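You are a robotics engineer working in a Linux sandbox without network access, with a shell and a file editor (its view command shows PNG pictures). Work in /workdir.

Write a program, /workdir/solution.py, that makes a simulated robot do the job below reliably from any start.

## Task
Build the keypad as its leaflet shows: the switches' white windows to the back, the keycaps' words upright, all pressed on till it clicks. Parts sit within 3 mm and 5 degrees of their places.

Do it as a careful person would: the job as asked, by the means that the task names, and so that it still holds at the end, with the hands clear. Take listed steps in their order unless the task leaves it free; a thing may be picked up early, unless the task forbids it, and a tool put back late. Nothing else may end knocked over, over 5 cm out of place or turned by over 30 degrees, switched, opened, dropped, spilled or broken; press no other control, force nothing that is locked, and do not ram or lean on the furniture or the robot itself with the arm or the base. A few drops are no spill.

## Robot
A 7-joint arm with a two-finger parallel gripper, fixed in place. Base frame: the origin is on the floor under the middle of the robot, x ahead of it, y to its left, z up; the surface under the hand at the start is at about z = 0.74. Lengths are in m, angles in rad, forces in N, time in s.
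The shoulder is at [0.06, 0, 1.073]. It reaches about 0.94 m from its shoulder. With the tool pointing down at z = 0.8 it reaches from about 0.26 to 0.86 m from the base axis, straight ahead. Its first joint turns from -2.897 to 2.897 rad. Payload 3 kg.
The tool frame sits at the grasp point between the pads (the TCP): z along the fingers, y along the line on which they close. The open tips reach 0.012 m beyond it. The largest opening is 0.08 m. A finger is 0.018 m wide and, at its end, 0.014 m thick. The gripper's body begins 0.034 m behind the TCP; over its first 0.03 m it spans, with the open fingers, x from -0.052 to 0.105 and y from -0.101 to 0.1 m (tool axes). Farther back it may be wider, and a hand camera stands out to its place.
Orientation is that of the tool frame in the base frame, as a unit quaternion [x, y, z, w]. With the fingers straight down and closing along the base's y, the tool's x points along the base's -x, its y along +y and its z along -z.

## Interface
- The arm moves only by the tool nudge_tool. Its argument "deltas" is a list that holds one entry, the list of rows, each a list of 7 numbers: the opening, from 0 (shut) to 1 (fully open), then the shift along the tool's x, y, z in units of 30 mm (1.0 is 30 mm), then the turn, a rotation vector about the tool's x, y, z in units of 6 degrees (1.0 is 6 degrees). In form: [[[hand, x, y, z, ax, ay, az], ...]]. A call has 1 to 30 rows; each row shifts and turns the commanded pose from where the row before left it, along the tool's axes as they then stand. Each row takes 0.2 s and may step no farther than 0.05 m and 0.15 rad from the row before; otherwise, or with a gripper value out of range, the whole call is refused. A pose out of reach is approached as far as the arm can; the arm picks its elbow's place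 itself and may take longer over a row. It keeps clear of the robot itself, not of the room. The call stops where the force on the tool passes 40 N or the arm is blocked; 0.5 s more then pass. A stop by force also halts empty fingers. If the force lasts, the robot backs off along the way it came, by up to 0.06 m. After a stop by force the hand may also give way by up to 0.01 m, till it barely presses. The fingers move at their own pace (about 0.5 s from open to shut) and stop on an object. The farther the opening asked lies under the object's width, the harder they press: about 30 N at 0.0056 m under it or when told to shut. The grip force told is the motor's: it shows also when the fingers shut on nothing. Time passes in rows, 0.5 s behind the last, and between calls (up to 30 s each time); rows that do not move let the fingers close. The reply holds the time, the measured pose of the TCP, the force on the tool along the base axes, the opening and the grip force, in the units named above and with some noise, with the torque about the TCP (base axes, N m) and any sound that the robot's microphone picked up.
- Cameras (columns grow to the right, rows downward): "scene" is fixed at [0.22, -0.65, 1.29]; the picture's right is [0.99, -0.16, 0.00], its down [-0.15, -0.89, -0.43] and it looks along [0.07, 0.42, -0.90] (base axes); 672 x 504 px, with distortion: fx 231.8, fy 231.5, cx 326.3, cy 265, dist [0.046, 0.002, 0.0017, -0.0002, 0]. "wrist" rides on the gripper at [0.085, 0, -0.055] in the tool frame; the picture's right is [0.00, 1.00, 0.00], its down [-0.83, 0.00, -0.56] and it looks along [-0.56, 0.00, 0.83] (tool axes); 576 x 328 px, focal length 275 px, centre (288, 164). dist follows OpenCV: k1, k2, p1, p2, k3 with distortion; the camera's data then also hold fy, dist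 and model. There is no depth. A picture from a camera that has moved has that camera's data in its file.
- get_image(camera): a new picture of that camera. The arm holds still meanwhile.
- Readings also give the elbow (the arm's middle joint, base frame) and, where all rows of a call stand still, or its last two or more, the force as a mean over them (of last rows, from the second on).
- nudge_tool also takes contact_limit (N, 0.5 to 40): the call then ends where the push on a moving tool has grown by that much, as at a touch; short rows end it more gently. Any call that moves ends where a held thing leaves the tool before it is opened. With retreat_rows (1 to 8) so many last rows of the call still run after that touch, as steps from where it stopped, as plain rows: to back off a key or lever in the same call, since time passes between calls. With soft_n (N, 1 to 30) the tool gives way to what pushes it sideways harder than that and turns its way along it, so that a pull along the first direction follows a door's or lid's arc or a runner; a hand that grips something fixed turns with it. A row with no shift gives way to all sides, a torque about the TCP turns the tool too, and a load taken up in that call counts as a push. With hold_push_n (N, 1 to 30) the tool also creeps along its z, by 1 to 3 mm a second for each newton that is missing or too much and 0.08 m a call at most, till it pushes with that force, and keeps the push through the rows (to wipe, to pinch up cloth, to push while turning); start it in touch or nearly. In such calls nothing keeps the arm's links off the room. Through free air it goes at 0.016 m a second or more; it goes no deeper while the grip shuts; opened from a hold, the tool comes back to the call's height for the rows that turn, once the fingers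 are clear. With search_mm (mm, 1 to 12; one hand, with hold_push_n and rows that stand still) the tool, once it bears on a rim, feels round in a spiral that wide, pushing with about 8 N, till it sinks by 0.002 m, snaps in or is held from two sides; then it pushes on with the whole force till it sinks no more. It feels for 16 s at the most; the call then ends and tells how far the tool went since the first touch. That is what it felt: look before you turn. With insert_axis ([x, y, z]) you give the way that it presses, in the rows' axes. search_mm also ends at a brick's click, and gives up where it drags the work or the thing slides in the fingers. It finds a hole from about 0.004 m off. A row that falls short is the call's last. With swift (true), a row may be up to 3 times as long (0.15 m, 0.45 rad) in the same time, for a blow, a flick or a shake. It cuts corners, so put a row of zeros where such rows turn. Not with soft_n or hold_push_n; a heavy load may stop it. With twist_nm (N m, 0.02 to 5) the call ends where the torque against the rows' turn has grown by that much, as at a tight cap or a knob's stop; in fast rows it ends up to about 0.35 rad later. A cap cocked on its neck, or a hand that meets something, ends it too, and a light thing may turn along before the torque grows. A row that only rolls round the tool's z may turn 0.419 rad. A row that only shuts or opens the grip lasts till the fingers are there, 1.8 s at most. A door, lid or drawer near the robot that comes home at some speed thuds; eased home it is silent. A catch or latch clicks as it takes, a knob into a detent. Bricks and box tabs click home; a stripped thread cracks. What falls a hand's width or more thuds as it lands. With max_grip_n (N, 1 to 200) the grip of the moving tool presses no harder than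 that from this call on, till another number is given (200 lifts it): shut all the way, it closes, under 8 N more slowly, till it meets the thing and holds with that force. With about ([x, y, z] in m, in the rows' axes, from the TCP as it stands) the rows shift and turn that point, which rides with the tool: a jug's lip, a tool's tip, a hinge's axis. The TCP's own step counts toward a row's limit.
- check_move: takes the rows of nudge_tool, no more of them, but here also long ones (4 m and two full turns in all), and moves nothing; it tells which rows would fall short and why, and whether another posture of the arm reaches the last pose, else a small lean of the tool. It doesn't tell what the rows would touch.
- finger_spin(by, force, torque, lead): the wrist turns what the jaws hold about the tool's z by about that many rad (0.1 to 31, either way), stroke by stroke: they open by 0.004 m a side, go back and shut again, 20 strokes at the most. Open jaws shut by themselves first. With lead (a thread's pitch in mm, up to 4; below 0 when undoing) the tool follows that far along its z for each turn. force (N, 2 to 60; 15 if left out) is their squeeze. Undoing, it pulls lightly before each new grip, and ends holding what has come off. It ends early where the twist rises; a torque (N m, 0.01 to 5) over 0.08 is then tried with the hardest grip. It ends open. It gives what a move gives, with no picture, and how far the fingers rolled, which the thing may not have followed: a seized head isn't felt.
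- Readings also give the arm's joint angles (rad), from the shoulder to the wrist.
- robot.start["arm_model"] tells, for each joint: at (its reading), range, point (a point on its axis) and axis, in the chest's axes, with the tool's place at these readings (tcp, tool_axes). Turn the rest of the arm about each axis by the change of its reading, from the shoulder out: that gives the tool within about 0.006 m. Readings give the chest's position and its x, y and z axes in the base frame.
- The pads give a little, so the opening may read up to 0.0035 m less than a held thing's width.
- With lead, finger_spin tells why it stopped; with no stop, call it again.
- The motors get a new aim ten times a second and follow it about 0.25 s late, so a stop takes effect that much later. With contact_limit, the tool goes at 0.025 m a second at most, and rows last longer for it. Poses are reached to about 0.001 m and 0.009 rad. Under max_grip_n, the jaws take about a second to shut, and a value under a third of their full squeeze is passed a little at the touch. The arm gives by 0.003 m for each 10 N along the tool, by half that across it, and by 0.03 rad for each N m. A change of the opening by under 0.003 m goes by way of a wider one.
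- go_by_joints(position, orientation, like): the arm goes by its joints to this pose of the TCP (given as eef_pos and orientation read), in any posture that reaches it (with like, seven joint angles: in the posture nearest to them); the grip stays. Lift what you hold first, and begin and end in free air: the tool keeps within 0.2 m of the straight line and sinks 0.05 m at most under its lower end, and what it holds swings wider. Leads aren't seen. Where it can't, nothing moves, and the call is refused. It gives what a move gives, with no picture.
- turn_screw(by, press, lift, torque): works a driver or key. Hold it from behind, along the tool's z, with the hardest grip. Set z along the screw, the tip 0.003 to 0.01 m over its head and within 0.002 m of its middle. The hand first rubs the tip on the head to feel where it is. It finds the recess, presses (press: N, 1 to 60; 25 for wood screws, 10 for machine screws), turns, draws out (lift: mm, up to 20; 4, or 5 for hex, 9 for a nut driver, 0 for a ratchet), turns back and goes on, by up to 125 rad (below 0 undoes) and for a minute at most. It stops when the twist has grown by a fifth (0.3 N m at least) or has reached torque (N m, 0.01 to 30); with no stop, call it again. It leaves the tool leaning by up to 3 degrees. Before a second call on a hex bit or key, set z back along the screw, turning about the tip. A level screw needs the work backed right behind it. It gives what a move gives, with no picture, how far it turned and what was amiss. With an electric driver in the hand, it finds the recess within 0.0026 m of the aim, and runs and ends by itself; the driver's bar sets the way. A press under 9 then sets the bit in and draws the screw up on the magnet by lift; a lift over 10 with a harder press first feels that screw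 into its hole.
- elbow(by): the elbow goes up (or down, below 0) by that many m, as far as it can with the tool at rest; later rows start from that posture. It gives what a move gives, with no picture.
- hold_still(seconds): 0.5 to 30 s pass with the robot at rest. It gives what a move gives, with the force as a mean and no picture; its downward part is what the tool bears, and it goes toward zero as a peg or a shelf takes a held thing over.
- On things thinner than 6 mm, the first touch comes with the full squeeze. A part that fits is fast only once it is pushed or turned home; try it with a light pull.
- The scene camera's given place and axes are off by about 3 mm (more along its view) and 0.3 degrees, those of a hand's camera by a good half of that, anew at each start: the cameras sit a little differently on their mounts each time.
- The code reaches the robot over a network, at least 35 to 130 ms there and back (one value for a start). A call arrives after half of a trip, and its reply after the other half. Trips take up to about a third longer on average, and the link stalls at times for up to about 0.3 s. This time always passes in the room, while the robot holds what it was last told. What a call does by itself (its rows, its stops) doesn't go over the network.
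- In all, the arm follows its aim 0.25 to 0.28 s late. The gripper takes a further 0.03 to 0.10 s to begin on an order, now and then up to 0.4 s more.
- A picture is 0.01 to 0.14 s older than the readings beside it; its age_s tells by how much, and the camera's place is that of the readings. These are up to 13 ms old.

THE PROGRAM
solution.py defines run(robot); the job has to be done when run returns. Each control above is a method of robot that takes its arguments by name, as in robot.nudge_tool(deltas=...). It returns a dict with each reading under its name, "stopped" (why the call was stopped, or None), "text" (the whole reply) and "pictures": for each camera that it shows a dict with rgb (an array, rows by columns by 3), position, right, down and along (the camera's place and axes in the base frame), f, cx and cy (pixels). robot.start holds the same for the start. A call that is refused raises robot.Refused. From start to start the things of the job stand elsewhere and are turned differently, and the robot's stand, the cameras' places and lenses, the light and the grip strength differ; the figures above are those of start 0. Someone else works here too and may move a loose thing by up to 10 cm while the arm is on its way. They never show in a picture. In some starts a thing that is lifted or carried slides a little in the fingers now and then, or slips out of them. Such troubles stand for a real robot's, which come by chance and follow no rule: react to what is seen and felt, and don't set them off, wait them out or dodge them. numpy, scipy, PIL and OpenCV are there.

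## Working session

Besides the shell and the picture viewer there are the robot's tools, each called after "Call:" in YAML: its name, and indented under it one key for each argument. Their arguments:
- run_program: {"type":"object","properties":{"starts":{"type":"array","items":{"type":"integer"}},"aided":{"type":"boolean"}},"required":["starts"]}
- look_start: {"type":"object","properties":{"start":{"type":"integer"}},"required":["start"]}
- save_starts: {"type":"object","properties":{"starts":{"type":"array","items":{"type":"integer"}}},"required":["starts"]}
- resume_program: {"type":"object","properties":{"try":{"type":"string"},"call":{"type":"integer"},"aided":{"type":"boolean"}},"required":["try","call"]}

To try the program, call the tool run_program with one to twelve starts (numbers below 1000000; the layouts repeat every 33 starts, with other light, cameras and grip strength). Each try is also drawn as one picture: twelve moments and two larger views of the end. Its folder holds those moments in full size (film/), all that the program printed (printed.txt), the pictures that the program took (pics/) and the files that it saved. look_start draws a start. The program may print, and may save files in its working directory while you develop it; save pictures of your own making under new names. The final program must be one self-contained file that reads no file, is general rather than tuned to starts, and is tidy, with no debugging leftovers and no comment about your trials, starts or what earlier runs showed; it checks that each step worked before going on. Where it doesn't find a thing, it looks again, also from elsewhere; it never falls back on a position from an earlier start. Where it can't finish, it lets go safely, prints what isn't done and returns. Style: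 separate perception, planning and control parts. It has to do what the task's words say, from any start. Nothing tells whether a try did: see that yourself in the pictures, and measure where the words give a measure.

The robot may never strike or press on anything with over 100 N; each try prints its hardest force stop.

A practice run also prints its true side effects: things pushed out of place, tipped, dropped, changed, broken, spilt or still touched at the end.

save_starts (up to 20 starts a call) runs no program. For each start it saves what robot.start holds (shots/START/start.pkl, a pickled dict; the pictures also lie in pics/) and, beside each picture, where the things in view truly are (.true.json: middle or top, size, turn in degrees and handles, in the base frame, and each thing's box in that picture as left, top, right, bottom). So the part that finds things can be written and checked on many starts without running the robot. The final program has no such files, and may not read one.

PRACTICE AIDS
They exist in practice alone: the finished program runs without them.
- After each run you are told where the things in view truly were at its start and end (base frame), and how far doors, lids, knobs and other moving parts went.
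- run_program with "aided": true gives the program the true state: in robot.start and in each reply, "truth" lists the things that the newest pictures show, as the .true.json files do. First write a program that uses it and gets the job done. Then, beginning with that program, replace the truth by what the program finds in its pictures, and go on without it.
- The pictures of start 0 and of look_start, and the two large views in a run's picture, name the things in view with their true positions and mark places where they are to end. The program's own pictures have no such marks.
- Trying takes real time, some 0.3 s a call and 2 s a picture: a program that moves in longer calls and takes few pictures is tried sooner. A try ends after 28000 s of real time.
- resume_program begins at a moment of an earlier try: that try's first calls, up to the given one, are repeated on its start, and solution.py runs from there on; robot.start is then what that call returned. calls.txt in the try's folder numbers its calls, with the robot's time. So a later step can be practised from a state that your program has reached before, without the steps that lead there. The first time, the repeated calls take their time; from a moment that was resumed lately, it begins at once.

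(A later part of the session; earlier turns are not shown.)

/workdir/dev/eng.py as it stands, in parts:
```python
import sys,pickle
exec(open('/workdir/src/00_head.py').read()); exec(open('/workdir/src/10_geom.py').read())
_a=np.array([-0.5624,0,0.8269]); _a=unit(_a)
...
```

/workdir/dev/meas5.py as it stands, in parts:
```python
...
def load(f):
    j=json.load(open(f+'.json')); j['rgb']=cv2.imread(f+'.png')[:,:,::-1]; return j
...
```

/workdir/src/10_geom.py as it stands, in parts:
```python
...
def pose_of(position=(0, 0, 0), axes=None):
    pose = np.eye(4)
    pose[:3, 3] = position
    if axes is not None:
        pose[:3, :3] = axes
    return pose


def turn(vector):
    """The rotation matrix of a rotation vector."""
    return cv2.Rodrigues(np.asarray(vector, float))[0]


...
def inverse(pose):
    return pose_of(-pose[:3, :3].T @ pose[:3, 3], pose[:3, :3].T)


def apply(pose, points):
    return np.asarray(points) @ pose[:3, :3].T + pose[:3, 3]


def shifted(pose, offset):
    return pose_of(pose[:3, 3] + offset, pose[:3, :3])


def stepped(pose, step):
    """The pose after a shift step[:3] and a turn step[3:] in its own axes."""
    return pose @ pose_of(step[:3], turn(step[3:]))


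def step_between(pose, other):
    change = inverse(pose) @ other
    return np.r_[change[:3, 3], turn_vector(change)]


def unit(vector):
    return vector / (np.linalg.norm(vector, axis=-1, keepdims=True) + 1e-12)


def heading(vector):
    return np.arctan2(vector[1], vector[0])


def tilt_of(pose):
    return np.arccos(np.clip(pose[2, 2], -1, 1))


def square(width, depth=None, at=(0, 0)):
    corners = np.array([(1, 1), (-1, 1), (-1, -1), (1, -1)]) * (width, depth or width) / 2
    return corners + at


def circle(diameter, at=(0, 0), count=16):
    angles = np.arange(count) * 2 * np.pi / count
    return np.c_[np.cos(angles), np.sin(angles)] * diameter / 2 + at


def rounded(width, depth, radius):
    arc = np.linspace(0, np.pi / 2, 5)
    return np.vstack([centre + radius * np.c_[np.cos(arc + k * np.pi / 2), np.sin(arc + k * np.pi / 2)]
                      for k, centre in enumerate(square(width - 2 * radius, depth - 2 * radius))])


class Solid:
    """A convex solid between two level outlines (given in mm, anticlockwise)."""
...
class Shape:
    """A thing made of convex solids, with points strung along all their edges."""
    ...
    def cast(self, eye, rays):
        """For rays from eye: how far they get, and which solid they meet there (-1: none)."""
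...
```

View /tmp/a.png

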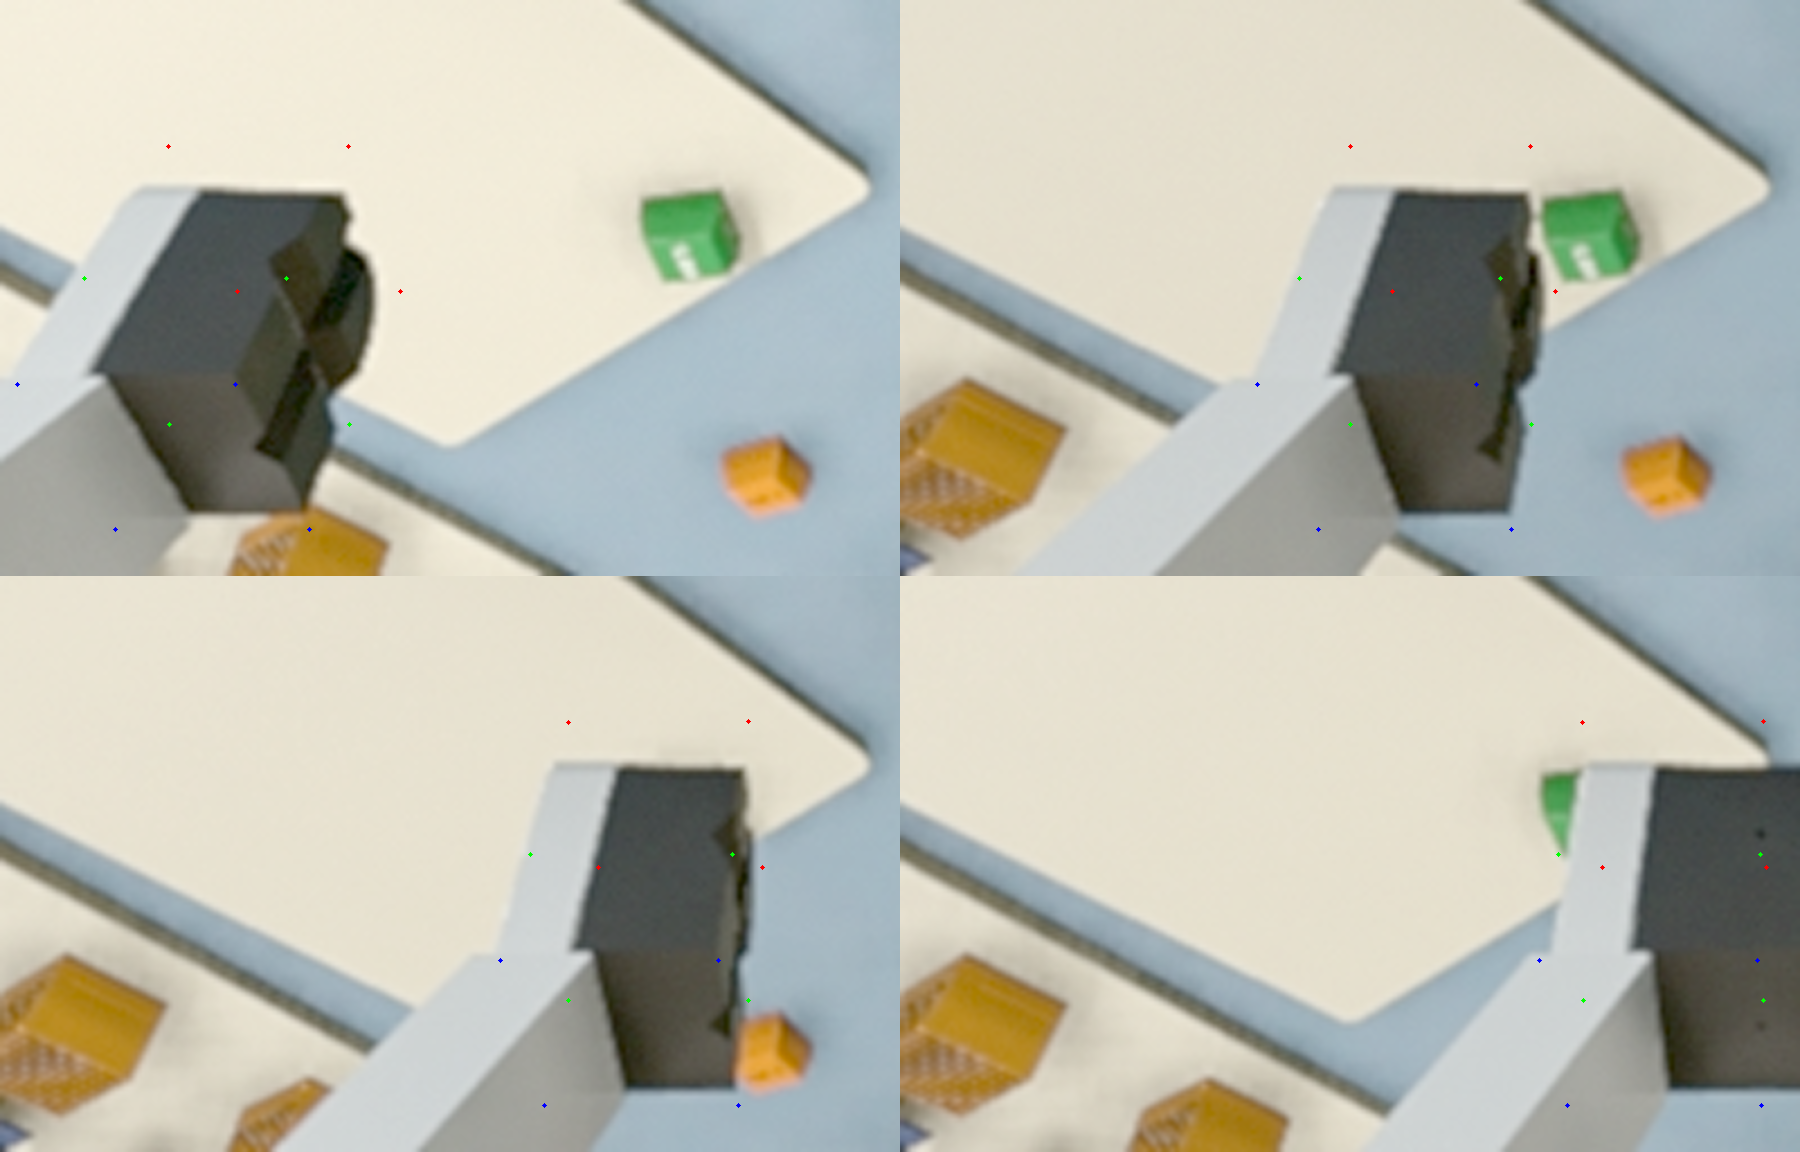

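```bash
cd /workdir && cat > src/20_product.py <<'EOF'

# ======================================================================================
# The product and the hand
# ======================================================================================

STUDS = [(-69, -19), (-69, 19), (69, -23), (69, 23)]
SHAFTS = [(46, 16), (46, -16)]
KEYS = {"white": (-43, 16), "purple": (-21, 16), "orange": (1, 16),
        "red": (-54, -16), "green": (-32, -16), "yellow": (-10, -16), "blue": (12, -16)}

BASE_HEIGHT = 12 * MM
BASE = Shape([Solid("base", rounded(162.5, 70.3, 5.7), 0), Solid("stripe", square(136, 4.1, (0, -33.1)), 0.2)]
             + [Solid("brass", circle(7, at, 12), 0, 8) for at in STUDS]
             + [Solid("stud", circle(4, at, 12), 8, 15.6) for at in STUDS]
             + [Solid("stud", circle(4, at, 12), 15.6, 19.5, circle(1.9, at, 12)) for at in STUDS], 1.5)
BOARD = Shape([Solid("board", square(150, 58), -1.6, 0)]
              + [Solid("hole", circle(4.4, at, 12), 0) for at in STUDS]
              + [Solid("hole", circle(4.8, at, 12), 0) for at in KEYS.values()]
              + [Solid("gold", circle(2.2, np.add(at, pad), 8), 0)
                 for at in KEYS.values() for pad in ((-3.8, 3.8), (2.5, 5.0))]
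              + [Solid("encoder", square(12, at=at), 0, 5.5) for at in SHAFTS]
              + [Solid("shaft", circle(6, at, 12), 5.5, 19) for at in SHAFTS], 1.5)
PLATE = Shape([Solid("plate", square(150, 58), 0)]
              + [Solid("hole", circle(4.4, at, 12), 0.02) for at in STUDS]
              + [Solid("hole", square(14, at=at), 0.02) for at in [*KEYS.values(), *SHAFTS]], 1.5)
SWITCH = Shape([Solid("black", circle(3.8, count=8), -9.25, -5.95),
                Solid("black", square(13.7), -5.95, -0.95),
                Solid("black", square(15.6), -0.95, 1.55),
                Solid("black", square(15.6), 1.55, 5.5, square(12.1)),
                Solid("teal", square(7.2, 6.6), 5.5, 5.7),
                Solid("teal", square(4, 1.3), 5.7, 9.25), Solid("teal", square(1.3, 4), 5.7, 9.25),
                Solid("white", square(8.1, 3.2, (0, 5)), 4.5, 5.65)], 0.8)
CAP = Shape([Solid("cap", square(18), -5.5, -1), Solid("cap", square(18), -1, 5.5, square(13.8))], 0.8)
KNOB = Shape([Solid("metal", circle(20.2, count=24), -8, 7),
              Solid("metal", circle(20.2, count=24), 7, 8, circle(18, count=24)),
              Solid("lid", circle(18, count=24), 8)], 0.8)

CAMERA_AXIS = unit(np.array([-0.5624, 0, 0.8269]))
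GIVEN_MOUNT = pose_of((0.085, 0, -0.055), np.array([Y, np.cross(CAMERA_AXIS, Y), CAMERA_AXIS]).T)
FULL_OPENING = 0.08


def finger_shape(opening):
    gap = opening / MM / 2
    return Shape([solid for side in (1, -1) for solid in (
        Solid("finger", square(18, 16, (0, side * (gap + 8))), -8, 9.5, square(18, 14.5, (0, side * (gap + 7.25)))),
        Solid("finger", square(21, 16, (0, side * (gap + 19))), -40, -7, square(18, 9, (0, side * (gap + 12)))))], 4)
EOF
cat > src/30_see.py <<'EOF'

# ======================================================================================
# Perception
# ======================================================================================

class Camera:
    """The wrist camera's place on the tool."""

    def __init__(self):
        self.mount = GIVEN_MOUNT


class View:
    """A wrist picture, with the tool's pose and the fingers' opening at that moment."""

    def __init__(self, picture, opening, camera):
        self.rgb = picture["rgb"].astype(np.float32)
        self.focal = picture["f"]
        self.centre = np.array([picture["cx"], picture["cy"]]) - 0.5
        self.size = np.array(self.rgb.shape[1::-1])
        axes = Rotation.from_matrix(np.array([picture[key] for key in ("right", "down", "along")]).T)
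        self.tool = pose_of(picture["position"], axes.as_matrix()) @ inverse(GIVEN_MOUNT)
        self.fingers = finger_shape(opening)
        self.camera = camera

    @property
    def pose(self):
        return self.tool @ self.camera.mount

    def project(self, points):
        local = apply(inverse(self.pose), points)
        return self.focal * local[..., :2] / np.maximum(local[..., 2:], 1e-3) + self.centre

    def rays(self, pixels):
        return unit(np.c_[(pixels - self.centre) / self.focal, np.ones(len(pixels))]) @ self.pose[:3, :3].T

    def sample(self, pixels):
        """The colours at a two-dimensional array of pixels."""
        return cv2.remap(self.rgb, pixels.astype(np.float32), None, cv2.INTER_LINEAR,
                         borderMode=cv2.BORDER_REPLICATE)

    def inside(self, pixels, margin=4):
        return ((pixels > margin) & (pixels < self.size - 1 - margin)).all(-1)

    def depth_of(self, shape, pose, pixels):
        """How far the pixels' rays get before they meet a shape, and which of its solids they meet."""
        return shape.cast(apply(inverse(pose), self.pose[:3, 3]), self.rays(pixels) @ pose[:3, :3])


@dataclass
class Edges:
    """Points on the edges of a shape as one view should show them."""
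    index: np.ndarray
    pixels: np.ndarray
    normals: np.ndarray
    materials: np.ndarray             # behind and ahead of each point, along its normal


def expected_edges(shape, pose, view, hiding=()):
    eye = apply(inverse(pose), view.pose[:3, 3])
    facing = (shape.planes[:, :3] @ eye + shape.planes[:, 3] > 0)[shape.faces]
    index = np.flatnonzero(np.where(shape.facet, facing[:, 0] != facing[:, 1], facing.any(1)))
    pixels = view.project(apply(pose, shape.points[index]))
    index, pixels = index[view.inside(pixels)], pixels[view.inside(pixels)]
    ahead = view.project(apply(pose, shape.points[index] + shape.tangents[index] * 1e-4))
    normals = unit(ahead - pixels)[:, ::-1] * (1, -1)
    distance = np.linalg.norm(shape.points[index] - eye, axis=1)
    shown = view.depth_of(shape, pose, pixels)[0] > distance - 0.3 * MM
    materials = np.transpose([shape.materials[view.depth_of(shape, pose, pixels + side * normals)[1]]
                              for side in (-0.7, 0.7)])
    shown &= materials[:, 0] != materials[:, 1]
    for other, other_pose in [(view.fingers, view.tool), *hiding]:
        for side in (-2, 2):
            shown &= view.depth_of(other, other_pose, pixels + side * normals)[0] > distance + 2 * MM
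    return Edges(index[shown], pixels[shown], normals[shown], materials[shown])


def found_edges(view, edges, reach):
    """For each expected point: how many pixels along its normal an edge lies, and how strong it is."""
    if not len(edges.index):
        return np.zeros(0), np.zeros(0)
    steps = np.arange(-reach - 1, reach + 1.01, 0.5)
    line = edges.pixels[:, None] + steps[:, None] * edges.normals[:, None]
    along = edges.normals[:, None, ::-1] * (1, -1)
    profile = sum(view.sample(line + side * along) for side in (-0.8, 0, 0.8)) / 3
    slope, steps = profile[:, 2:] - profile[:, :-2], steps[2:-2]
    strength = np.sqrt((slope @ (0.3, 0.55, 0.15)) ** 2 + 0.15 * (slope ** 2).sum(2))
    strength = ndimage.gaussian_filter1d(strength, 0.8, axis=1)
    before, middle, after = strength[:, :-2], strength[:, 1:-1], strength[:, 2:]
    merit = ((middle >= before) & (middle > after)) * np.sqrt(middle) * np.exp(-0.5 * (steps / reach) ** 2)
    best = np.arange(len(merit)), merit.argmax(1)
    fine = (before - after)[best] / ((before - 2 * middle + after)[best] - 1e-9) / 4
    return steps[best[1]] + np.clip(fine, -0.5, 0.5), np.where(merit[best] > 0, middle[best], 0)


@dataclass
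class Fit:
    pose: np.ndarray
    score: float = 0.0                # the share of the expected edges that the pictures show


RIGID = np.full(6, 1.0)
LEVEL = np.array([1, 1, 1, 1e-6, 1e-6, 1])
FIXED = np.full(6, 1e-7)


def fit_shape(shape, pose, views, reaches=(4, 3, 2, 1.5), freedom=RIGID, mount_freedom=FIXED, hiding=()):
    """Moves a shape (and, if allowed, the camera's mount) till its edges lie on those of the views.

    The freedoms tell how far each may stray along and about its own axes.
    """
    first, camera = pose, views[0].camera
    first_mount, score = camera.mount, 0.0
    stiffness = (0.5 / np.r_[freedom, mount_freedom]) ** 2
    for reach in reaches:
        slopes, offsets, strengths = [], [], []
        for view in views:
            edges = expected_edges(shape, pose, view, hiding)
            offset, strength = found_edges(view, edges, reach)
            relative = inverse(view.pose) @ pose
            points = shape.points[edges.index]
            local = apply(relative, points)
            pull = np.c_[edges.normals, -(edges.normals * local[:, :2]).sum(1) / local[:, 2]]
            pull *= view.focal / local[:, 2:]
            own = pull @ relative[:3, :3]
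            slopes.append(np.c_[own, np.cross(points, own), -pull, np.cross(pull, local)])
            offsets.append(offset)
            strengths.append(strength)
        slopes, offsets, strengths = map(np.concatenate, (slopes, offsets, strengths))
        if len(offsets) < 12:
            return Fit(pose)
        strayed = np.r_[step_between(first, pose), step_between(first_mount, camera.mount)]
        trust, step = np.minimum(strengths / 15, 1), np.zeros(12)
        for spread in reach * np.array([1, 0.6, 0.4, 0.3, 0.2, 0.2]):
            weighted = slopes.T * trust ** 2 / (1 + ((slopes @ step - offsets) / spread) ** 2)
            step = np.linalg.solve(weighted @ slopes + np.diag(stiffness), weighted @ offsets - stiffness * strayed)
        pose, camera.mount = stepped(pose, step[:6]), stepped(camera.mount, step[6:])
        score = np.mean(trust * np.exp(-0.5 * ((slopes @ step - offsets) / 0.6) ** 2))
    return Fit(pose, score)
EOF
cat > src/40_kin.py <<'EOF'

# ======================================================================================
# Planning
# ======================================================================================

def tool_down(facing):
    """The axes of a tool that points down while its camera looks towards a heading."""
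    return turn(Z * facing) @ np.diag([-1.0, 1.0, -1.0])


class Kinematics:
    """The arm's joints for given poses of the tool, with the elbow kept on top."""

    MARGIN = np.array([0.1, 0.1, 0.1, 0.1, 0.1, 0.1, 0.12])
    STRAIGHTEST_ELBOW = 0.68
    STRAIGHTEST_WRIST = 0.12

    def __init__(self, start):
        model = start["arm_model"]
        chest = pose_of(start["chest position"], np.array(start["chest axes"]).T)
        self.rest = np.array(model["at"])
        self.points = apply(chest, model["point"])
        self.axes = unit(np.array(model["axis"])) @ chest[:3, :3].T
        self.tool = chest @ pose_of(model["tcp"], Rotation.from_matrix(np.array(model["tool_axes"]).T).as_matrix())
        self.shoulder = self.points[0]
        self.low, self.high = (np.array(model["range"]) + np.c_[self.MARGIN, -self.MARGIN]).T
        self.low[[3, 5]] = self.STRAIGHTEST_ELBOW, self.STRAIGHTEST_WRIST

    def forward(self, joints):
        """For rows of joint angles: the tool's poses, and a point on and the direction of each axis."""
        carried, points, axes = np.eye(4)[None], [], []
        for angles, point, axis in zip((joints - self.rest).T, self.points, self.axes):
            link = np.tile(np.eye(4), (len(joints), 1, 1))
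            link[:, :3, :3] = Rotation.from_rotvec(np.outer(angles, axis)).as_matrix()
            link[:, :3, 3] = point - link[:, :3, :3] @ point
            carried = carried @ link
            points.append(carried[:, :3, :3] @ point + carried[:, :3, 3])
            axes.append(carried[:, :3, :3] @ axis)
        return carried @ self.tool, np.stack(points, 1), np.stack(axes, 1)

    def solve(self, poses):
        """The joint angles for each pose, and whether the arm gets there with room to spare."""
        poses = np.reshape(poses, (-1, 4, 4))
        wrist = poses[:, :3, 3] - 0.2 * poses[:, :3, 2] - self.shoulder
        joints = np.tile([0, 0.5, 0, 1.9, 0, 0.8, 0.0], (len(poses), 1))
        joints[:, 0] = heading(wrist.T)
        seed = self.forward(joints)[0]
        roll = np.arctan2((seed[:, :3, 1] * poses[:, :3, 0]).sum(1) - (seed[:, :3, 0] * poses[:, :3, 1]).sum(1),
                          (seed[:, :3, :2] * poses[:, :3, :2]).sum((1, 2)))
        joints[:, 6] = roll
        used = [0, 1, 3, 4, 5, 6]
        for _ in range(14):
            reached, points, axes = self.forward(joints)
            error = np.c_[poses[:, :3, 3] - reached[:, :3, 3],
                          Rotation.from_matrix(poses[:, :3, :3] @ reached[:, :3, :3].mT).as_rotvec() * 0.3]
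            slopes = np.concatenate([np.cross(axes, reached[:, None, :3, 3] - points), axes * 0.3], 2)[:, used]
            step = np.linalg.solve(slopes @ slopes.mT + 1e-4 * np.eye(6), slopes @ error[..., None])[..., 0]
            joints[:, used] += step / np.maximum(1, np.abs(step).max(1, keepdims=True) / 0.5)
            joints[:, 3] = np.maximum(joints[:, 3], self.low[3] - 0.1)
        middle = (self.low[6] + self.high[6]) / 2
        joints[:, 6] = wrapped(joints[:, 6] - middle) + middle
        fits = ((joints > self.low) & (joints < self.high)).all(1)
        return joints, fits & (np.abs(error).max(1) < 0.5 * MM)
EOF
cat >> src/10_geom.py <<'EOF'
EOF
python - <<'EOF'
s=open('/workdir/src/10_geom.py').read()
s=s.replace('''def tilt_of(pose):''','''def wrapped(angle):
    return (angle + np.pi) % (2 * np.pi) - np.pi


def tilt_of(pose):''')
open('/workdir/src/10_geom.py','w').write(s)
EOF
cat > src/50_arm.py <<'EOF'

# ======================================================================================
# Control
# ======================================================================================

class Arm:
    """Moves the tool and keeps the newest readings."""

    ROW_SHIFT, ROW_TURN, ROWS = 0.03, 6 * DEG, 30

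    def __init__(self, robot):
        self.robot = robot
        self.camera = Camera()
        self.hand = 1.0
        self.take(robot.start)

    def take(self, reply):
        self.reply = reply
        self.pose = pose_of(reply["eef_pos"], Rotation.from_quat(reply["orientation"]).as_matrix())
        self.joints = np.array(reply["joint angles"])
        self.width = reply["width"]
        self.force = np.array(reply.get("mean force", reply["force"]))
        return reply

    def steps(self, steps, **options):
        """Makes steps in the tool's own axes; returns whether none was stopped."""
        rows = [[self.hand, *(step[:3] / self.ROW_SHIFT), *(step[3:] / self.ROW_TURN)] for step in steps]
        for first in range(0, len(rows), self.ROWS):
            chunk = np.array(rows[first:first + self.ROWS]).tolist()
            if self.take(self.robot.nudge_tool(deltas=[chunk], **options))["stopped"]:
                return False
        return True

    def through(self, poses, stride=0.04, swing=0.13, rest=0, **options):
        """Goes in straight lines through poses, then stands still for some rows."""
        steps, last = [], self.pose
        for pose in poses:
            whole = step_between(last, pose)
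            count = int(max(np.linalg.norm(whole[:3]) / stride, np.linalg.norm(whole[3:]) / swing)) + 1
            path = [stepped(last, whole * k / count) for k in range(count + 1)]
            steps += [step_between(*pair) for pair in itertools.pairwise(path)]
            last = pose
        return self.steps(steps + [np.zeros(6)] * rest, **options)

    def settle(self, pose, within=0.4 * MM, tries=5):
        """Corrects the last fraction of a millimetre."""
        for _ in range(tries):
            error = step_between(self.pose, pose)
            if np.abs(error[:3]).max() < within and np.abs(error[3:]).max() < within / 0.08:
                break
            self.through([pose], rest=1)

    def set_opening(self, opening, **options):
        self.hand = float(np.clip(opening / FULL_OPENING, 0, 1))
        self.steps([np.zeros(6)], **options)

    def picture(self):
        return View(self.robot.get_image(camera="wrist")["pictures"]["wrist"], self.width, self.camera)
EOF
cat > dev/core.py <<'EOF'
import glob,pickle,sys,time,os
for _f in sorted(glob.glob('/workdir/src/*.py')): exec(compile(open(_f).read(),_f,'exec'))
np.set_printoptions(suppress=True,linewidth=200,precision=2)
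def draw(v,shape,pose,sc=4,pad=12,gamma=0.7,hiding=(),text=None):
    e=expected_edges(shape,pose,v,hiding)
    c=v.project(apply(pose,shape.corners)); lo=np.clip(c.min(0)-pad,0,[570,320]).astype(int); hi=np.clip(c.max(0)+pad,lo+4,[576,328]).astype(int)
    im=cv2.resize(((v.rgb[lo[1]:hi[1],lo[0]:hi[0],::-1]/255)**gamma*255).astype(np.uint8),None,fx=sc,fy=sc,interpolation=cv2.INTER_CUBIC)
    for p in (e.pixels-lo+.5)*sc-.5: cv2.circle(im,(int(p[0]*16),int(p[1]*16)),12,(0,0,255),-1,cv2.LINE_AA,4)
    if text: cv2.putText(im,text,(2,12),0,0.45,(255,0,255),1)
    return im
def tile(ims,cols,out='/tmp/a.png',cell=None):
    if cell: ims=[cv2.resize(i,None,fx=min(cell[0]/i.shape[1],cell[1]/i.shape[0]),fy=min(cell[0]/i.shape[1],cell[1]/i.shape[0]),interpolation=cv2.INTER_AREA) for i in ims]
    H=max(i.shape[0] for i in ims); W=max(i.shape[1] for i in ims); g=np.zeros(((len(ims)+cols-1)//cols*H,cols*W,3),np.uint8)
    for k,i in enumerate(ims): g[k//cols*H:k//cols*H+i.shape[0],k%cols*W:k%cols*W+i.shape[1]]=i
    cv2.imwrite(out,g)
def fmt(p): return '%s yaw %.1f tilt %.1f'%(p[:3,3]*1e3,heading(p[:3,0])/DEG,tilt_of(p)/DEG)
def look_pose(target,dist,yaw,pitch):
    R=tool_down(yaw*DEG)@turn(Y*(pitch-55.8)*DEG)
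    return pose_of(np.array(target)-R@(CAMERA_AXIS*dist+GIVEN_MOUNT[:3,3]),R)
EOF
cat > dev/t.py <<'EOF'
from core import *
s=pickle.load(open('/workdir/shots/0/start.pkl','rb')); K=Kinematics(s)
log=pickle.load(open('/workdir/runs/010_start23/log.pkl','rb'))
q=np.array([l[2]['joint angles'] for l in log]); P=np.array([pose_of(l[2]['eef_pos'],Rotation.from_quat(l[2]['orientation']).as_matrix()) for l in log])
print(np.abs(K.forward(q)[0]-P).max(0)*1e3)
t=time.time(); j,ok=K.solve(P); print(time.time()-t,ok.astype(int)); print(np.c_[q,j][:14])
p=look_pose((0.5,0,0.75),0.2,0,80); print(apply(p@GIVEN_MOUNT,[0,0,0.2]),(p@GIVEN_MOUNT)[:3,2])
for tilt in (-45,-30,-15,0,15,30,45,60):
  print(tilt,[ (lambda r,ok:(r[ok].min().round(3).item(),r[ok].max().round(3).item()) if ok.any() else None)(np.arange(.2,.95,.005),K.solve([pose_of((0.06+r,0,0.755),turn(-Y*tilt*DEG)@tool_down(f*DEG)) for r in np.arange(.2,.95,.005)])[1]) for f in (0,90,180,-90)])
EOF
cd dev && python t.py
```

```text
[[2.87 3.46 2.93 0.72]
 [3.74 3.1  1.96 1.05]
 [2.15 3.01 1.13 0.72]
 [0.   0.   0.   0.  ]]
0.014722824096679688 [1 1 1 1 1 1 1 0 0 0 0 1 1 1 1 1 0 0 0 1 0 0 1 1 1 0 1 1 1 1 1 1 1 1 1 0 0 0 0 0 0 0 0 1 1 1 1 1 1 0 1 1 1 1 0 1 1 1 1 1 0 0 0 1 1 0 0]
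[[-0.26  0.58  0.1   1.85 -0.14  1.27 -0.08 -0.17  0.58  0.    1.85 -0.09  1.27 -0.12]
 [-0.41  0.37  0.    2.15  0.55  1.02  0.61 -0.41  0.37  0.    2.15  0.54  1.02  0.61]
 [-0.19  0.27  0.2   2.33 -0.85  0.85 -0.72  0.    0.27  0.    2.34 -0.8   0.82 -0.75]
 [-0.57  0.2   0.3   2.46 -0.13  0.49 -1.56 -0.25  0.19  0.    2.46 -0.    0.49 -1.65]
 [-0.33  0.21  0.11  2.49 -0.06  0.44 -0.17 -0.21  0.21  0.    2.49 -0.    0.44 -0.21]
 [-0.1   0.17 -0.06  2.48  0.03  0.48  1.2  -0.17  0.17  0.    2.48  0.01  0.49  1.22]
 [-0.01  0.21 -0.15  2.43  0.07  0.5   1.88 -0.17  0.21  0.    2.43  0.01  0.5   1.92]
 [ 0.14  0.22 -0.25  2.57  0.81  0.17  2.07 -0.14  0.21  0.    2.59  0.64  0.13  2.19]
 [ 1.28  0.5  -1.15  2.57  0.02  0.35  1.56  0.    0.19  0.    2.5  -0.92  0.57  2.21]
 [ 1.19  0.38 -1.24  2.84 -0.31 -0.18  1.05 -0.23  0.11  0.    2.64 -1.66  0.2   2.08]
 [ 0.4   0.32 -0.91  2.77 -1.04 -0.52  0.65 -0.44  0.17  0.    2.87 -0.55 -0.37  0.12]
 [-0.65  0.46 -0.02  2.22 -2.2  -0.57  0.94 -0.34  0.14  0.    2.59  1.19  0.41 -2.14]
 [-1.06  0.62  0.53  2.   -2.85 -0.57  1.38 -0.39  0.18  0.    2.53  1.02  0.52 -2.2 ]
 [ 0.43  0.49 -0.52  2.14 -2.88 -0.57  1.82 -0.06  0.09  0.    2.72 -0.28  0.33 -0.85]]
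[0.5  0.   0.75] [ 0.17  0.   -0.98]
-45 [(0.2, 0.62), (0.2, 0.62), (0.2, 0.62), (0.2, 0.62)]
-30 [(0.2, 0.68), (0.2, 0.68), (0.2, 0.68), (0.2, 0.68)]
-15 [(0.26, 0.74), (0.26, 0.74), (0.26, 0.74), (0.26, 0.74)]
0 [(0.415, 0.79), (0.415, 0.79), (0.415, 0.79), (0.415, 0.79)]
15 [(0.63, 0.835), (0.63, 0.835), (0.63, 0.835), (0.63, 0.835)]
30 [(0.795, 0.87), (0.795, 0.87), (0.795, 0.87), (0.795, 0.87)]
45 [None, None, None, None]
60 [None, None, None, None]
```

```bash
cd /workdir && python - <<'EOF'
s=open('/workdir/src/40_kin.py').read()
s=s.replace("    STRAIGHTEST_WRIST = 0.12\n","").replace("self.low[[3, 5]] = self.STRAIGHTEST_ELBOW, self.STRAIGHTEST_WRIST","self.low[3] = self.STRAIGHTEST_ELBOW")
open('/workdir/src/40_kin.py','w').write(s)
import pickle
log=pickle.load(open('runs/010_start23/log.pkl','rb'))
T={}
for l in log:
    for x in l[3]: T[(x['name'],round(x['centre'][0],2),round(x['centre'][1],2))]=(x['centre'],x['yaw'],x['tilt'])
for k,v in sorted(T.items()): print(k[0],v)
EOF
cat > solution.py <<'EOF'
import sys
sys.path.insert(0,'/workdir/dev')
from core import *
def run(robot):
    a=Arm(robot)
    a.through([pose_of((0.55,0.3,0.9),tool_down(0.5))]); 
    def touch(tag,P,depth=0.12):
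        a.through([P],rest=2); a.settle(P)
        a.through([shifted(P,-Z*depth)],stride=0.005,contact_limit=2)
        r=a.reply; a.steps([np.zeros(6)]*3)
        print(tag,r['stopped'],'z %.1f F'%((r['eef_pos'][2]-0.74)*1e3),r['force'],'then z %.1f'%((a.pose[2,3]-.74)*1e3),a.force,a.reply['ft_torque'])
        a.through([shifted(a.pose,Z*0.05)])
    for op in (0,0.06):
        a.set_opening(op); touch('flat %.2f'%op,pose_of((0.55,0.3,0.765),tool_down(0.5)))
    a.set_opening(0.03)
    for t in (20,40,50,60,70):
        touch('in %d'%t,pose_of((0.55,0.3,0.79),tool_down(0.5)@turn(Y*t*DEG)))
    for t in (20,30,40):
        touch('cam %d'%t,pose_of((0.55,0.3,0.82),tool_down(0.5+np.pi)@turn(-Y*t*DEG))) if t>20 else (a.through([pose_of((0.55,0.3,0.85),tool_down(0.5+k)) for k in (0,1,2,np.pi)]),touch('cam %d'%t,pose_of((0.55,0.3,0.82),tool_down(0.5+np.pi)@turn(-Y*t*DEG))))
    a.through([pose_of((0.55,0.3,0.85),tool_down(0.5+np.pi/2))])
    for t in (20,35):
        touch('side %d'%t,pose_of((0.55,0.3,0.81),tool_down(0.5+np.pi/2)@turn(-X*t*DEG)))
EOF
```

```text
blue keycap ([0.738, -0.318, 0.745], -40.0, 0)
green keycap ([0.799, -0.299, 0.745], 15.0, 0)
key switch ([0.395, -0.124, 0.749], 30.0, 0)
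key switch ([0.459, 0.205, 0.749], 67.0, 0)
key switch ([0.548, 0.037, 0.755], -133.0, 0)
key switch ([0.62, 0.071, 0.754], -134.0, 140)
key switch ([0.643, 0.182, 0.749], 64.0, 0)
key switch ([0.688, 0.163, 0.749], -104.0, 0)
key switch ([0.775, 0.101, 0.749], -163.0, 0)
keycap board ([0.6, -0.296, 0.743], -93.0, 0)
keypad base ([0.56, -0.105, 0.756], -90.0, 0)
keypad board ([0.431, 0.068, 0.753], -18.0, 1)
keypad leaflet ([0.924, -0.105, 0.873], -90.0, 0)
knurled knob ([0.562, -0.302, 0.754], -147.0, 0)
knurled knob ([0.72, -0.231, 0.748], -128.0, 0)
orange keycap ([0.483, -0.064, 0.745], 129.0, 0)
plate rest ([0.688, -0.102, 0.747], -89.0, 0)
purple keycap ([0.511, -0.284, 0.749], -91.0, 24)
red keycap ([0.426, -0.061, 0.745], 62.0, 0)
switch plate ([0.732, -0.1, 0.754], -89.0, 0)
switch rack ([0.609, 0.065, 0.746], -86.0, 0)
white keycap ([0.566, -0.224, 0.751], -179.0, 0)
yellow keycap ([0.447, -0.144, 0.745], -166.0, 0)
```

Call:
run_program:
  starts: [23]

```text
start 23: the program ran to its end; ended at 133 s after 100 calls; force stops 1, the hardest at 40 N; side effects: none; picture: runs/011_start23/film.png
truly, at the start (base frame, m): keypad board middle [0.431, 0.068, 0.753], turned -18.0 degrees; switch plate middle [0.732, -0.1, 0.754], turned -89.0 degrees; key switch middle [0.688, 0.163, 0.749], turned -104.0 degrees; red keycap middle [0.426, -0.061, 0.745], turned 62.0 degrees; key switch middle [0.459, 0.205, 0.749], turned 67.0 degrees; green keycap middle [0.799, -0.299, 0.745], turned 15.0 degrees; key switch middle [0.395, -0.124, 0.749], turned 30.0 degrees; yellow keycap middle [0.447, -0.144, 0.745], turned -166.0 degrees; key switch middle [0.548, 0.037, 0.755], turned -133.0 degrees; blue keycap middle [0.738, -0.318, 0.745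], turned -40.0 degrees; key switch middle [0.643, 0.182, 0.749], turned 64.0 degrees; white keycap middle [0.566, -0.224, 0.751], turned -179.0 degrees; key switch middle [0.62, 0.071, 0.754], turned -134.0 degrees; purple keycap middle [0.511, -0.284, 0.749], turned -91.0 degrees; key switch middle [0.775, 0.101, 0.749], turned -163.0 degrees; orange keycap middle [0.483, -0.064, 0.745], turned 129.0 degrees
truly, at the end (base frame, m): keypad board middle [0.431, 0.068, 0.753], turned -18.0 degrees; switch plate middle [0.732, -0.1, 0.754], turned -89.0 degrees; key switch middle [0.688, 0.163, 0.749], turned -104.0 degrees; red keycap middle [0.426, -0.061, 0.745], turned 62.0 degrees; key switch middle [0.459, 0.205, 0.749], turned 67.0 degrees; green keycap middle [0.799, -0.299, 0.745], turned 15.0 degrees; key switch middle [0.395, -0.124, 0.749], turned 30.0 degrees; yellow keycap middle [0.447, -0.144, 0.745], turned -166.0 degrees; key switch middle [0.548, 0.037, 0.755], turned -133.0 degrees; blue keycap middle [0.738, -0.318, 0.745], turned -40.0 degrees; key switch middle [0.643, 0.182, 0.749], turned 64.0 degrees; white keycap middle [0.566, -0.224, 0.751], turned -179.0 degrees; key switch middle [0.62, 0.071, 0.754], turned -134.0 degrees; purple keycap middle [0.511, -0.284, 0.749], turned -91.0 degrees; key switch middle [0.775, 0.101, 0.749], turned -163.0 degrees; orange keycap middle [0.483, -0.064, 0.745], turned 129.0 degrees
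2.3 F [-0.4, -1.0, 1.3] then z 12.4 [ 0.05 -0.4   0.01] [0.01, -0.02, 0.02]
flat 0.06 stopped in row 5: the force on the tool changed by as much as was asked; the commanded pose now lies on the row's line, as far along as the tool got z 12.4 F [-0.8, -0.8, 1.9] then z 12.5 [-0.11 -0.12  0.61] [-0.03, 0.0, 0.0]
in 20 stopped in row 9: the force on the tool changed by as much as was asked; the commanded pose now lies on the row's line, as far along as the tool got z 14.7 F [-0.6, -0.5, 0.8] then z 14.7 [-0.12 -0.18  0.25] [0.03, 0.0, -0.05]
in 40 stopped in row 9: the force on the tool changed by as much as was asked; the commanded pose now lies on the row's line, as far along as the tool got z 15.1 F [-0.8, -0.6, 1.8] then z 15.2 [ 0.02 -0.08  0.56] [0.02, 0.0, 0.0]
in 50 stopped in row 9: the force on the tool passed its limit at 40 N (the readings are from after the stop); the commanded pose is now the measured one z 15.1 F [-0.1, -0.5, 0.4] then z 15.2 [ 0.05  0.04 -0.22] [-0.01, -0.03, -0.01]
in 60 stopped in row 8: the force on the tool changed by as much as was asked; the commanded pose now lies on the row's line, as far along as the tool got z 23.0 F [0.9, 0.0, -0.3] then z 23.1 [0.03 0.03 0.37] [-0.01, -0.04, 0.0]
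in 70 None z 62.7 F [0.0, 0.2, 0.4] then z 62.9 [-0.01  0.17  0.36] [0.0, 0.01, -0.02]
cam 20 stopped in row 15: the force on the tool changed by as much as was asked; the commanded pose now lies on the row's line, as far along as the tool got z 14.5 F [-0.2, -0.4, 1.5] then z 14.6 [-0.51  0.    0.36] [-0.03, 0.04, 0.01]
cam 30 stopped in row 15: the force on the tool changed by as much as was asked; the commanded pose now lies on the row's line, as far along as the tool got z 15.2 F [-0.8, 0.2, 1.3] then z 15.1 [-0.21  0.06  0.06] [0.01, 0.0, 0.0]
cam 40 stopped in row 13: the force on the tool changed by as much as was asked; the commanded pose now lies on the row's line, as far along as the tool got z 23.4 F [0.9, -1.0, 1.0] then z 23.3 [ 0.12 -0.09 -0.19] [0.01, 0.03, 0.02]
side 20 stopped in row 12: the force on the tool changed by as much as was asked; the commanded pose now lies on the row's line, as far along as the tool got z 21.6 F [-0.3, -0.9, 1.6] then z 21.6 [ 0.42 -1.08  1.27] [-0.01, -0.03, -0.04]
side 35 stopped in row 11: the force on the tool changed by as much as was asked; the commanded pose now lies on the row's line, as far along as the tool got z 27.0 F [0.8, -0.5, 1.0] then z 27.0 [1.55 0.16 1.28] [0.0, -0.08, 0.0]
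```

```bash
cd /workdir && python - <<'EOF'
import pickle
log=pickle.load(open('runs/010_start23/log.pkl','rb'))
T={}
for l in log:
    for x in l[3]: T[x['name']]=x
for k in ('keycap board','keypad base','keypad board','keypad leaflet','plate rest','switch plate','switch rack'): print(T[k])
EOF
cat > dev/xp.py <<'EOF'
from core import *
def short(r):
    return '%s z %.1f F %s T %s w %.1f g %.0f %s'%((r['stopped'] or '-')[:40],r['eef_pos'][2]*1e3,r.get('mean force',r['force']),r['ft_torque'],r['width']*1e3,r['grip_force'],' | '.join(l for l in r['text'].split('\n') if l.split(':')[0] not in ('clock','eef_pos','orientation','force','mean force','ft_torque','width','grip_force','joint angles','elbow','chest position','chest axes',"joints allow a turn about the tool's z of",'truth') and not l.startswith('stopped')))
class Xp:
    def __init__(s,robot):
        s.a=Arm(robot); s.robot=robot; s.ims=[]; s.log=[]
    def go(s,P,h=0.87):
        a=s.a; f0=heading(-a.pose[:3,0]); f1=heading(-P[:3,0])
        az=lambda p:heading(p[:2,3]-[0.06,0])
        r0=wrapped(f0-az(a.pose)-45*DEG); r1=wrapped(f1-az(P)-45*DEG); d=r1-r0+az(P)-az(a.pose)
        A=np.r_[a.pose[:2,3],max(h,a.pose[2,3])]; B=np.r_[P[:2,3],max(h,P[2,3])]
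        a.through([pose_of(A,a.pose[:3,:3])]+[pose_of(A+(B-A)*k/3,tool_down(f0+d*k/3)) for k in (1,2)]+[pose_of(B,P[:3,:3]),P],rest=2); a.settle(P,1*MM,2)
    def shot(s,name=''):
        s.a.steps([np.zeros(6)]*2); v=s.a.picture(); s.log.append((name,v.rgb.astype(np.uint8),v.tool,s.a.width)); return v
    def look(s,t,specs,name=''):
        out=[]
        for d,f,p in specs: s.go(look_pose(t,d,f,p),0.82); out.append(s.shot(name))
        return out
    def inhand(s,shape,rel,free=np.array([1,1e-4,3e-4,2e-3,1,2e-3]),reaches=(4,3,2,1.5),sc=3):
        v=s.shot('inhand'); f=fit_shape(shape,v.tool@rel,[v],reaches,free); r2=inverse(v.tool)@f.pose
        print('  inhand',step_between(rel,r2)*1e3,'score %.2f'%f.score); s.ims.append(draw(v,shape,f.pose,sc)); return r2
    def down(s,depth,limit,stride=0.002):
        s.a.through([shifted(s.a.pose,-Z*depth)],stride=stride,contact_limit=limit); print('  down',short(s.a.reply))
    def save(s,cols=3,cell=(600,400)):
        tile(s.ims,cols,'fits.png',cell); pickle.dump(s.log,open('log.pkl','wb'))
def grasp_rel(tcp,flip,pitch=0):
    """tool pose in the part's frame"""
    return pose_of(np.array(tcp)*MM,tool_down(np.pi*flip)@turn(Y*pitch*DEG))
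EOF
cat > solution.py <<'EOF'
import sys
sys.path.insert(0,'/workdir/dev')
from xp import *
def run(robot):
    x=Xp(robot); a=x.a
    B=pose_of((0.56,-0.105,0.752),turn(Z*-90*DEG))
    vs=x.look(B[:3,3],[(.18,0,85),(.18,0,56),(.2,-80,56),(.2,80,56),(.2,80,85),(.2,160,60)])
    B=fit_shape(BASE,B,vs,(10,8,6,4,3),LEVEL).pose; f=fit_shape(BASE,B,vs,(4,3,2,2,1.5,1.5),LEVEL,np.r_[[3e-3]*3,[8e-3]*3]); B=f.pose
    print('base',fmt(B),f.score,step_between(GIVEN_MOUNT,a.camera.mount)*1e3)
    for name,shape,P,tip,top in (('board',BOARD,pose_of((0.431,0.068,0.7425),turn(Z*-18*DEG)),None,9.6),('plate',PLATE,pose_of((0.7315,-0.0997,0.7566),turn(Z*-89*DEG)),3.5,14.6)):
        yaw=heading(P[:3,0])/DEG
        vs=x.look(P[:3,3],[(.18,yaw+90,56),(.17,yaw+180,62)]); f=fit_shape(shape,P,vs,(6,4,3,2,1.5)); P=f.pose; print(name,fmt(P),f.score)
        if tip is None: tip=(P[2,3]-0.7405)/MM
        G=P@grasp_rel((0,0,12.3-tip),1); a.set_opening(0.07); x.go(shifted(G,Z*0.012)); a.settle(shifted(G,Z*0.012)); x.down(0.012,2,0.003)
        print('  at',step_between(G,a.pose)*1e3)
        a.set_opening(0,max_grip_n=20); print('  shut',short(a.reply))
        rel=inverse(a.pose)@P; rel=x.inhand(shape,rel,RIGID,sc=1.5)
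        a.through([shifted(a.pose,Z*0.06)],stride=0.01,rest=3); print('  lifted',short(a.reply)); rel=x.inhand(shape,rel,RIGID,sc=1.5)
        T=B@pose_of((0,0,top*MM)); H=shifted(T,Z*0.016)
        x.go(H@inverse(rel),0.84); rel=x.inhand(shape,rel,RIGID,sc=1.5); a.settle(H@inverse(rel),0.3*MM); print('  hover err',step_between(H,a.pose@rel)*1e3)
        x.down(0.02,5); print('  part',step_between(T,a.pose@rel)*1e3)
        a.steps([np.zeros(6)]*5,hold_push_n=8); print('  push',short(a.reply),step_between(T,a.pose@rel)*1e3)
        a.set_opening(0.07); print('  open',short(a.reply)); a.through([shifted(a.pose,Z*0.05)])
        vs=x.look(B[:3,3],[(.18,90,56),(.18,0,56)]); f=fit_shape(shape,T,vs,(6,4,3,2,1.5)); print('  placed',step_between(T,f.pose)*1e3,f.score); x.ims.append(draw(vs[1],shape,f.pose,2))
    pickle.dump((B,a.camera.mount),open('state.pkl','wb')); x.save()
EOF
```

```text
{'name': 'keycap board', 'centre': [0.6, -0.296, 0.743], 'size': [0.15, 0.165, 0.006], 'yaw': -93.0, 'tilt': 0, 'foot_top_z': [0.74, 0.746]}
{'name': 'keypad base', 'centre': [0.56, -0.105, 0.756], 'size': [0.164, 0.072, 0.032], 'yaw': -90.0, 'tilt': 0, 'foot_top_z': [0.74, 0.772]}
{'name': 'keypad board', 'centre': [0.431, 0.068, 0.753], 'size': [0.15, 0.058, 0.024], 'yaw': -18.0, 'tilt': 1, 'foot_top_z': [0.74, 0.767]}
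{'name': 'keypad leaflet', 'centre': [0.924, -0.105, 0.873], 'size': [0.42, 0.193, 0.265], 'yaw': -90.0, 'tilt': 0, 'foot_top_z': [0.74, 1.005]}
{'name': 'plate rest', 'centre': [0.688, -0.102, 0.747], 'size': [0.16, 0.15, 0.015], 'yaw': -89.0, 'tilt': 0, 'foot_top_z': [0.74, 0.755]}
{'name': 'switch plate', 'centre': [0.732, -0.1, 0.754], 'size': [0.15, 0.058, 0.005], 'yaw': -89.0, 'tilt': 0, 'foot_top_z': [0.752, 0.757]}
{'name': 'switch rack', 'centre': [0.609, 0.065, 0.746], 'size': [0.11, 0.215, 0.012], 'yaw': -86.0, 'tilt': 0, 'foot_top_z': [0.74, 0.752]}
```

Call:
run_program:
  starts: [23]
  aided: true

```text
start 23: the program ran to its end; ended at 143 s after 108 calls; force stops 0; side effects: none; picture: runs/012_start23/film.png
truly, at the start (base frame, m): keypad board middle [0.431, 0.068, 0.753], turned -18.0 degrees; switch plate middle [0.732, -0.1, 0.754], turned -89.0 degrees; key switch middle [0.688, 0.163, 0.749], turned -104.0 degrees; red keycap middle [0.426, -0.061, 0.745], turned 62.0 degrees; key switch middle [0.459, 0.205, 0.749], turned 67.0 degrees; green keycap middle [0.799, -0.299, 0.745], turned 15.0 degrees; key switch middle [0.395, -0.124, 0.749], turned 30.0 degrees; yellow keycap middle [0.447, -0.144, 0.745], turned -166.0 degrees; key switch middle [0.548, 0.037, 0.755], turned -133.0 degrees; blue keycap middle [0.738, -0.318, 0.745], turned -40.0 degrees; key switch middle [0.643, 0.182, 0.749], turned 64.0 degrees; white keycap middle [0.566, -0.224, 0.751], turned -179.0 degrees; key switch middle [0.62, 0.071, 0.754], turned -134.0 degrees; purple keycap middle [0.511, -0.284, 0.749], turned -91.0 degrees; key switch middle [0.775, 0.101, 0.749], turned -163.0 degrees; orange keycap middle [0.483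, -0.064, 0.745], turned 129.0 degrees
truly, at the end (base frame, m): keypad board middle [0.56, -0.104, 0.769], turned -90.0 degrees; switch plate middle [0.56, -0.105, 0.764], turned -90.0 degrees; key switch middle [0.688, 0.163, 0.749], turned -104.0 degrees; red keycap middle [0.426, -0.061, 0.745], turned 62.0 degrees; key switch middle [0.459, 0.205, 0.749], turned 67.0 degrees; green keycap middle [0.799, -0.299, 0.745], turned 15.0 degrees; key switch middle [0.395, -0.124, 0.749], turned 30.0 degrees; yellow keycap middle [0.447, -0.144, 0.745], turned -166.0 degrees; key switch middle [0.548, 0.037, 0.755], turned -133.0 degrees; blue keycap middle [0.738, -0.318, 0.745], turned -40.0 degrees; white keycap middle [0.566, -0.224, 0.751], turned -179.0 degrees; key switch middle [0.62, 0.071, 0.754], turned -134.0 degrees; purple keycap middle [0.511, -0.284, 0.749], turned -91.0 degrees; orange keycap middle [0.483, -0.064, 0.745], turned 129.0 degrees; knurled knob middle [0.72, -0.231, 0.748], turned -128.0 degrees; knurled knob middle [0.562, -0.302, 0.754], turned -147.0 degrees
base [ 559.96 -104.66  751.85] yaw -89.6 tilt 0.0 0.8046424627600497 [-0.79 -0.2  -1.25  4.7   0.47 -3.22]
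board [430.43  67.83 745.88] yaw -17.8 tilt 1.2 0.7842254864861514
  down stopped in row 5: the force on the tool  z 753.0 F [-0.3, -0.5, -0.2] T [-0.03, 0.01, 0.0] w 70.2 g 0 
  at [ 0.17  0.8  -0.21  0.31  2.13  0.91]
  shut - z 753.0 F [0.0, -0.15, 0.03] T [-0.01, 0.01, 0.0] w 57.2 g 18 
  inhand [ 0.56 -0.61  0.04  6.36  1.83  1.16] score 0.71
  lifted - z 812.8 F [0.14, 0.15, -0.23] T [-0.04, -0.03, -0.02] w 57.2 g 19 
  inhand [-0.05 -0.02 -0.04 -0.19 -0.41  0.45] score 0.72
  inhand [ 0.03  0.01  0.01  0.19  0.02 -0.13] score 0.73
  hover err [-0.71 -0.49  0.25  4.58 -9.17 -0.97]
  down stopped in row 11: the force on the tool z 768.1 F [0.5, -0.1, 0.1] T [-0.04, 0.03, -0.03] w 57.2 g 18 
  part [-0.4  -0.39 -0.45  4.58 -9.17 -0.97]
  push - z 768.0 F [-1.94, 0.22, 7.35] T [0.02, -0.14, -0.02] w 57.2 g 18  [-0.41 -0.08 -0.55  6.   -7.76 -0.97]
  open - z 768.0 F [-0.04, -0.14, -0.06] T [0.01, 0.02, -0.02] w 70.1 g 0 
  placed [-0.48 -0.29 -0.27  4.26  0.54 -0.72] 0.774952468435348
plate [731.22 -99.74 756.34] yaw -88.5 tilt 0.7 0.843180494765334
  down - z 765.0 F [-0.9, 0.2, -0.8] T [0.01, 0.04, 0.01] w 70.1 g 0 
  at [-0.05  1.12  0.12  2.74  3.02  3.46]
  shut - z 765.2 F [-0.17, 0.17, -0.01] T [-0.02, 0.02, 0.0] w 57.2 g 19 
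  inhand [  0.29  -1.28   0.24 -18.4    3.14   1.09] score 0.70
  lifted - z 825.8 F [-0.22, 0.16, -0.34] T [0.01, 0.0, 0.0] w 57.2 g 19 
  inhand [-0.11  0.05 -0.07 -2.79 -0.94 -0.2 ] score 0.63
  inhand [ 0.07 -0.08  0.08  2.9   0.68  0.86] score 0.84
  hover err [-0.11  0.9  -0.28 -1.26 -2.63 -0.99]
  down stopped in row 10: the force on the tool z 775.1 F [0.4, -0.3, -2.4] T [0.0, -0.03, 0.0] w 57.2 g 19 heard: snap
  part [-0.02 -0.2   0.02 -1.26 -2.63 -0.99]
  push - z 774.7 F [-3.41, 0.32, 7.14] T [0.0, 0.07, -0.02] w 57.2 g 20  [-0.01 -0.09 -0.38  0.16 -4.02 -3.83]
  open - z 774.8 F [-0.13, -0.19, 0.19] T [-0.02, 0.01, -0.03] w 70.3 g 0 
  placed [-0.04 -0.51  0.12 13.25  0.23 -1.1 ] 0.8405893986300577
```

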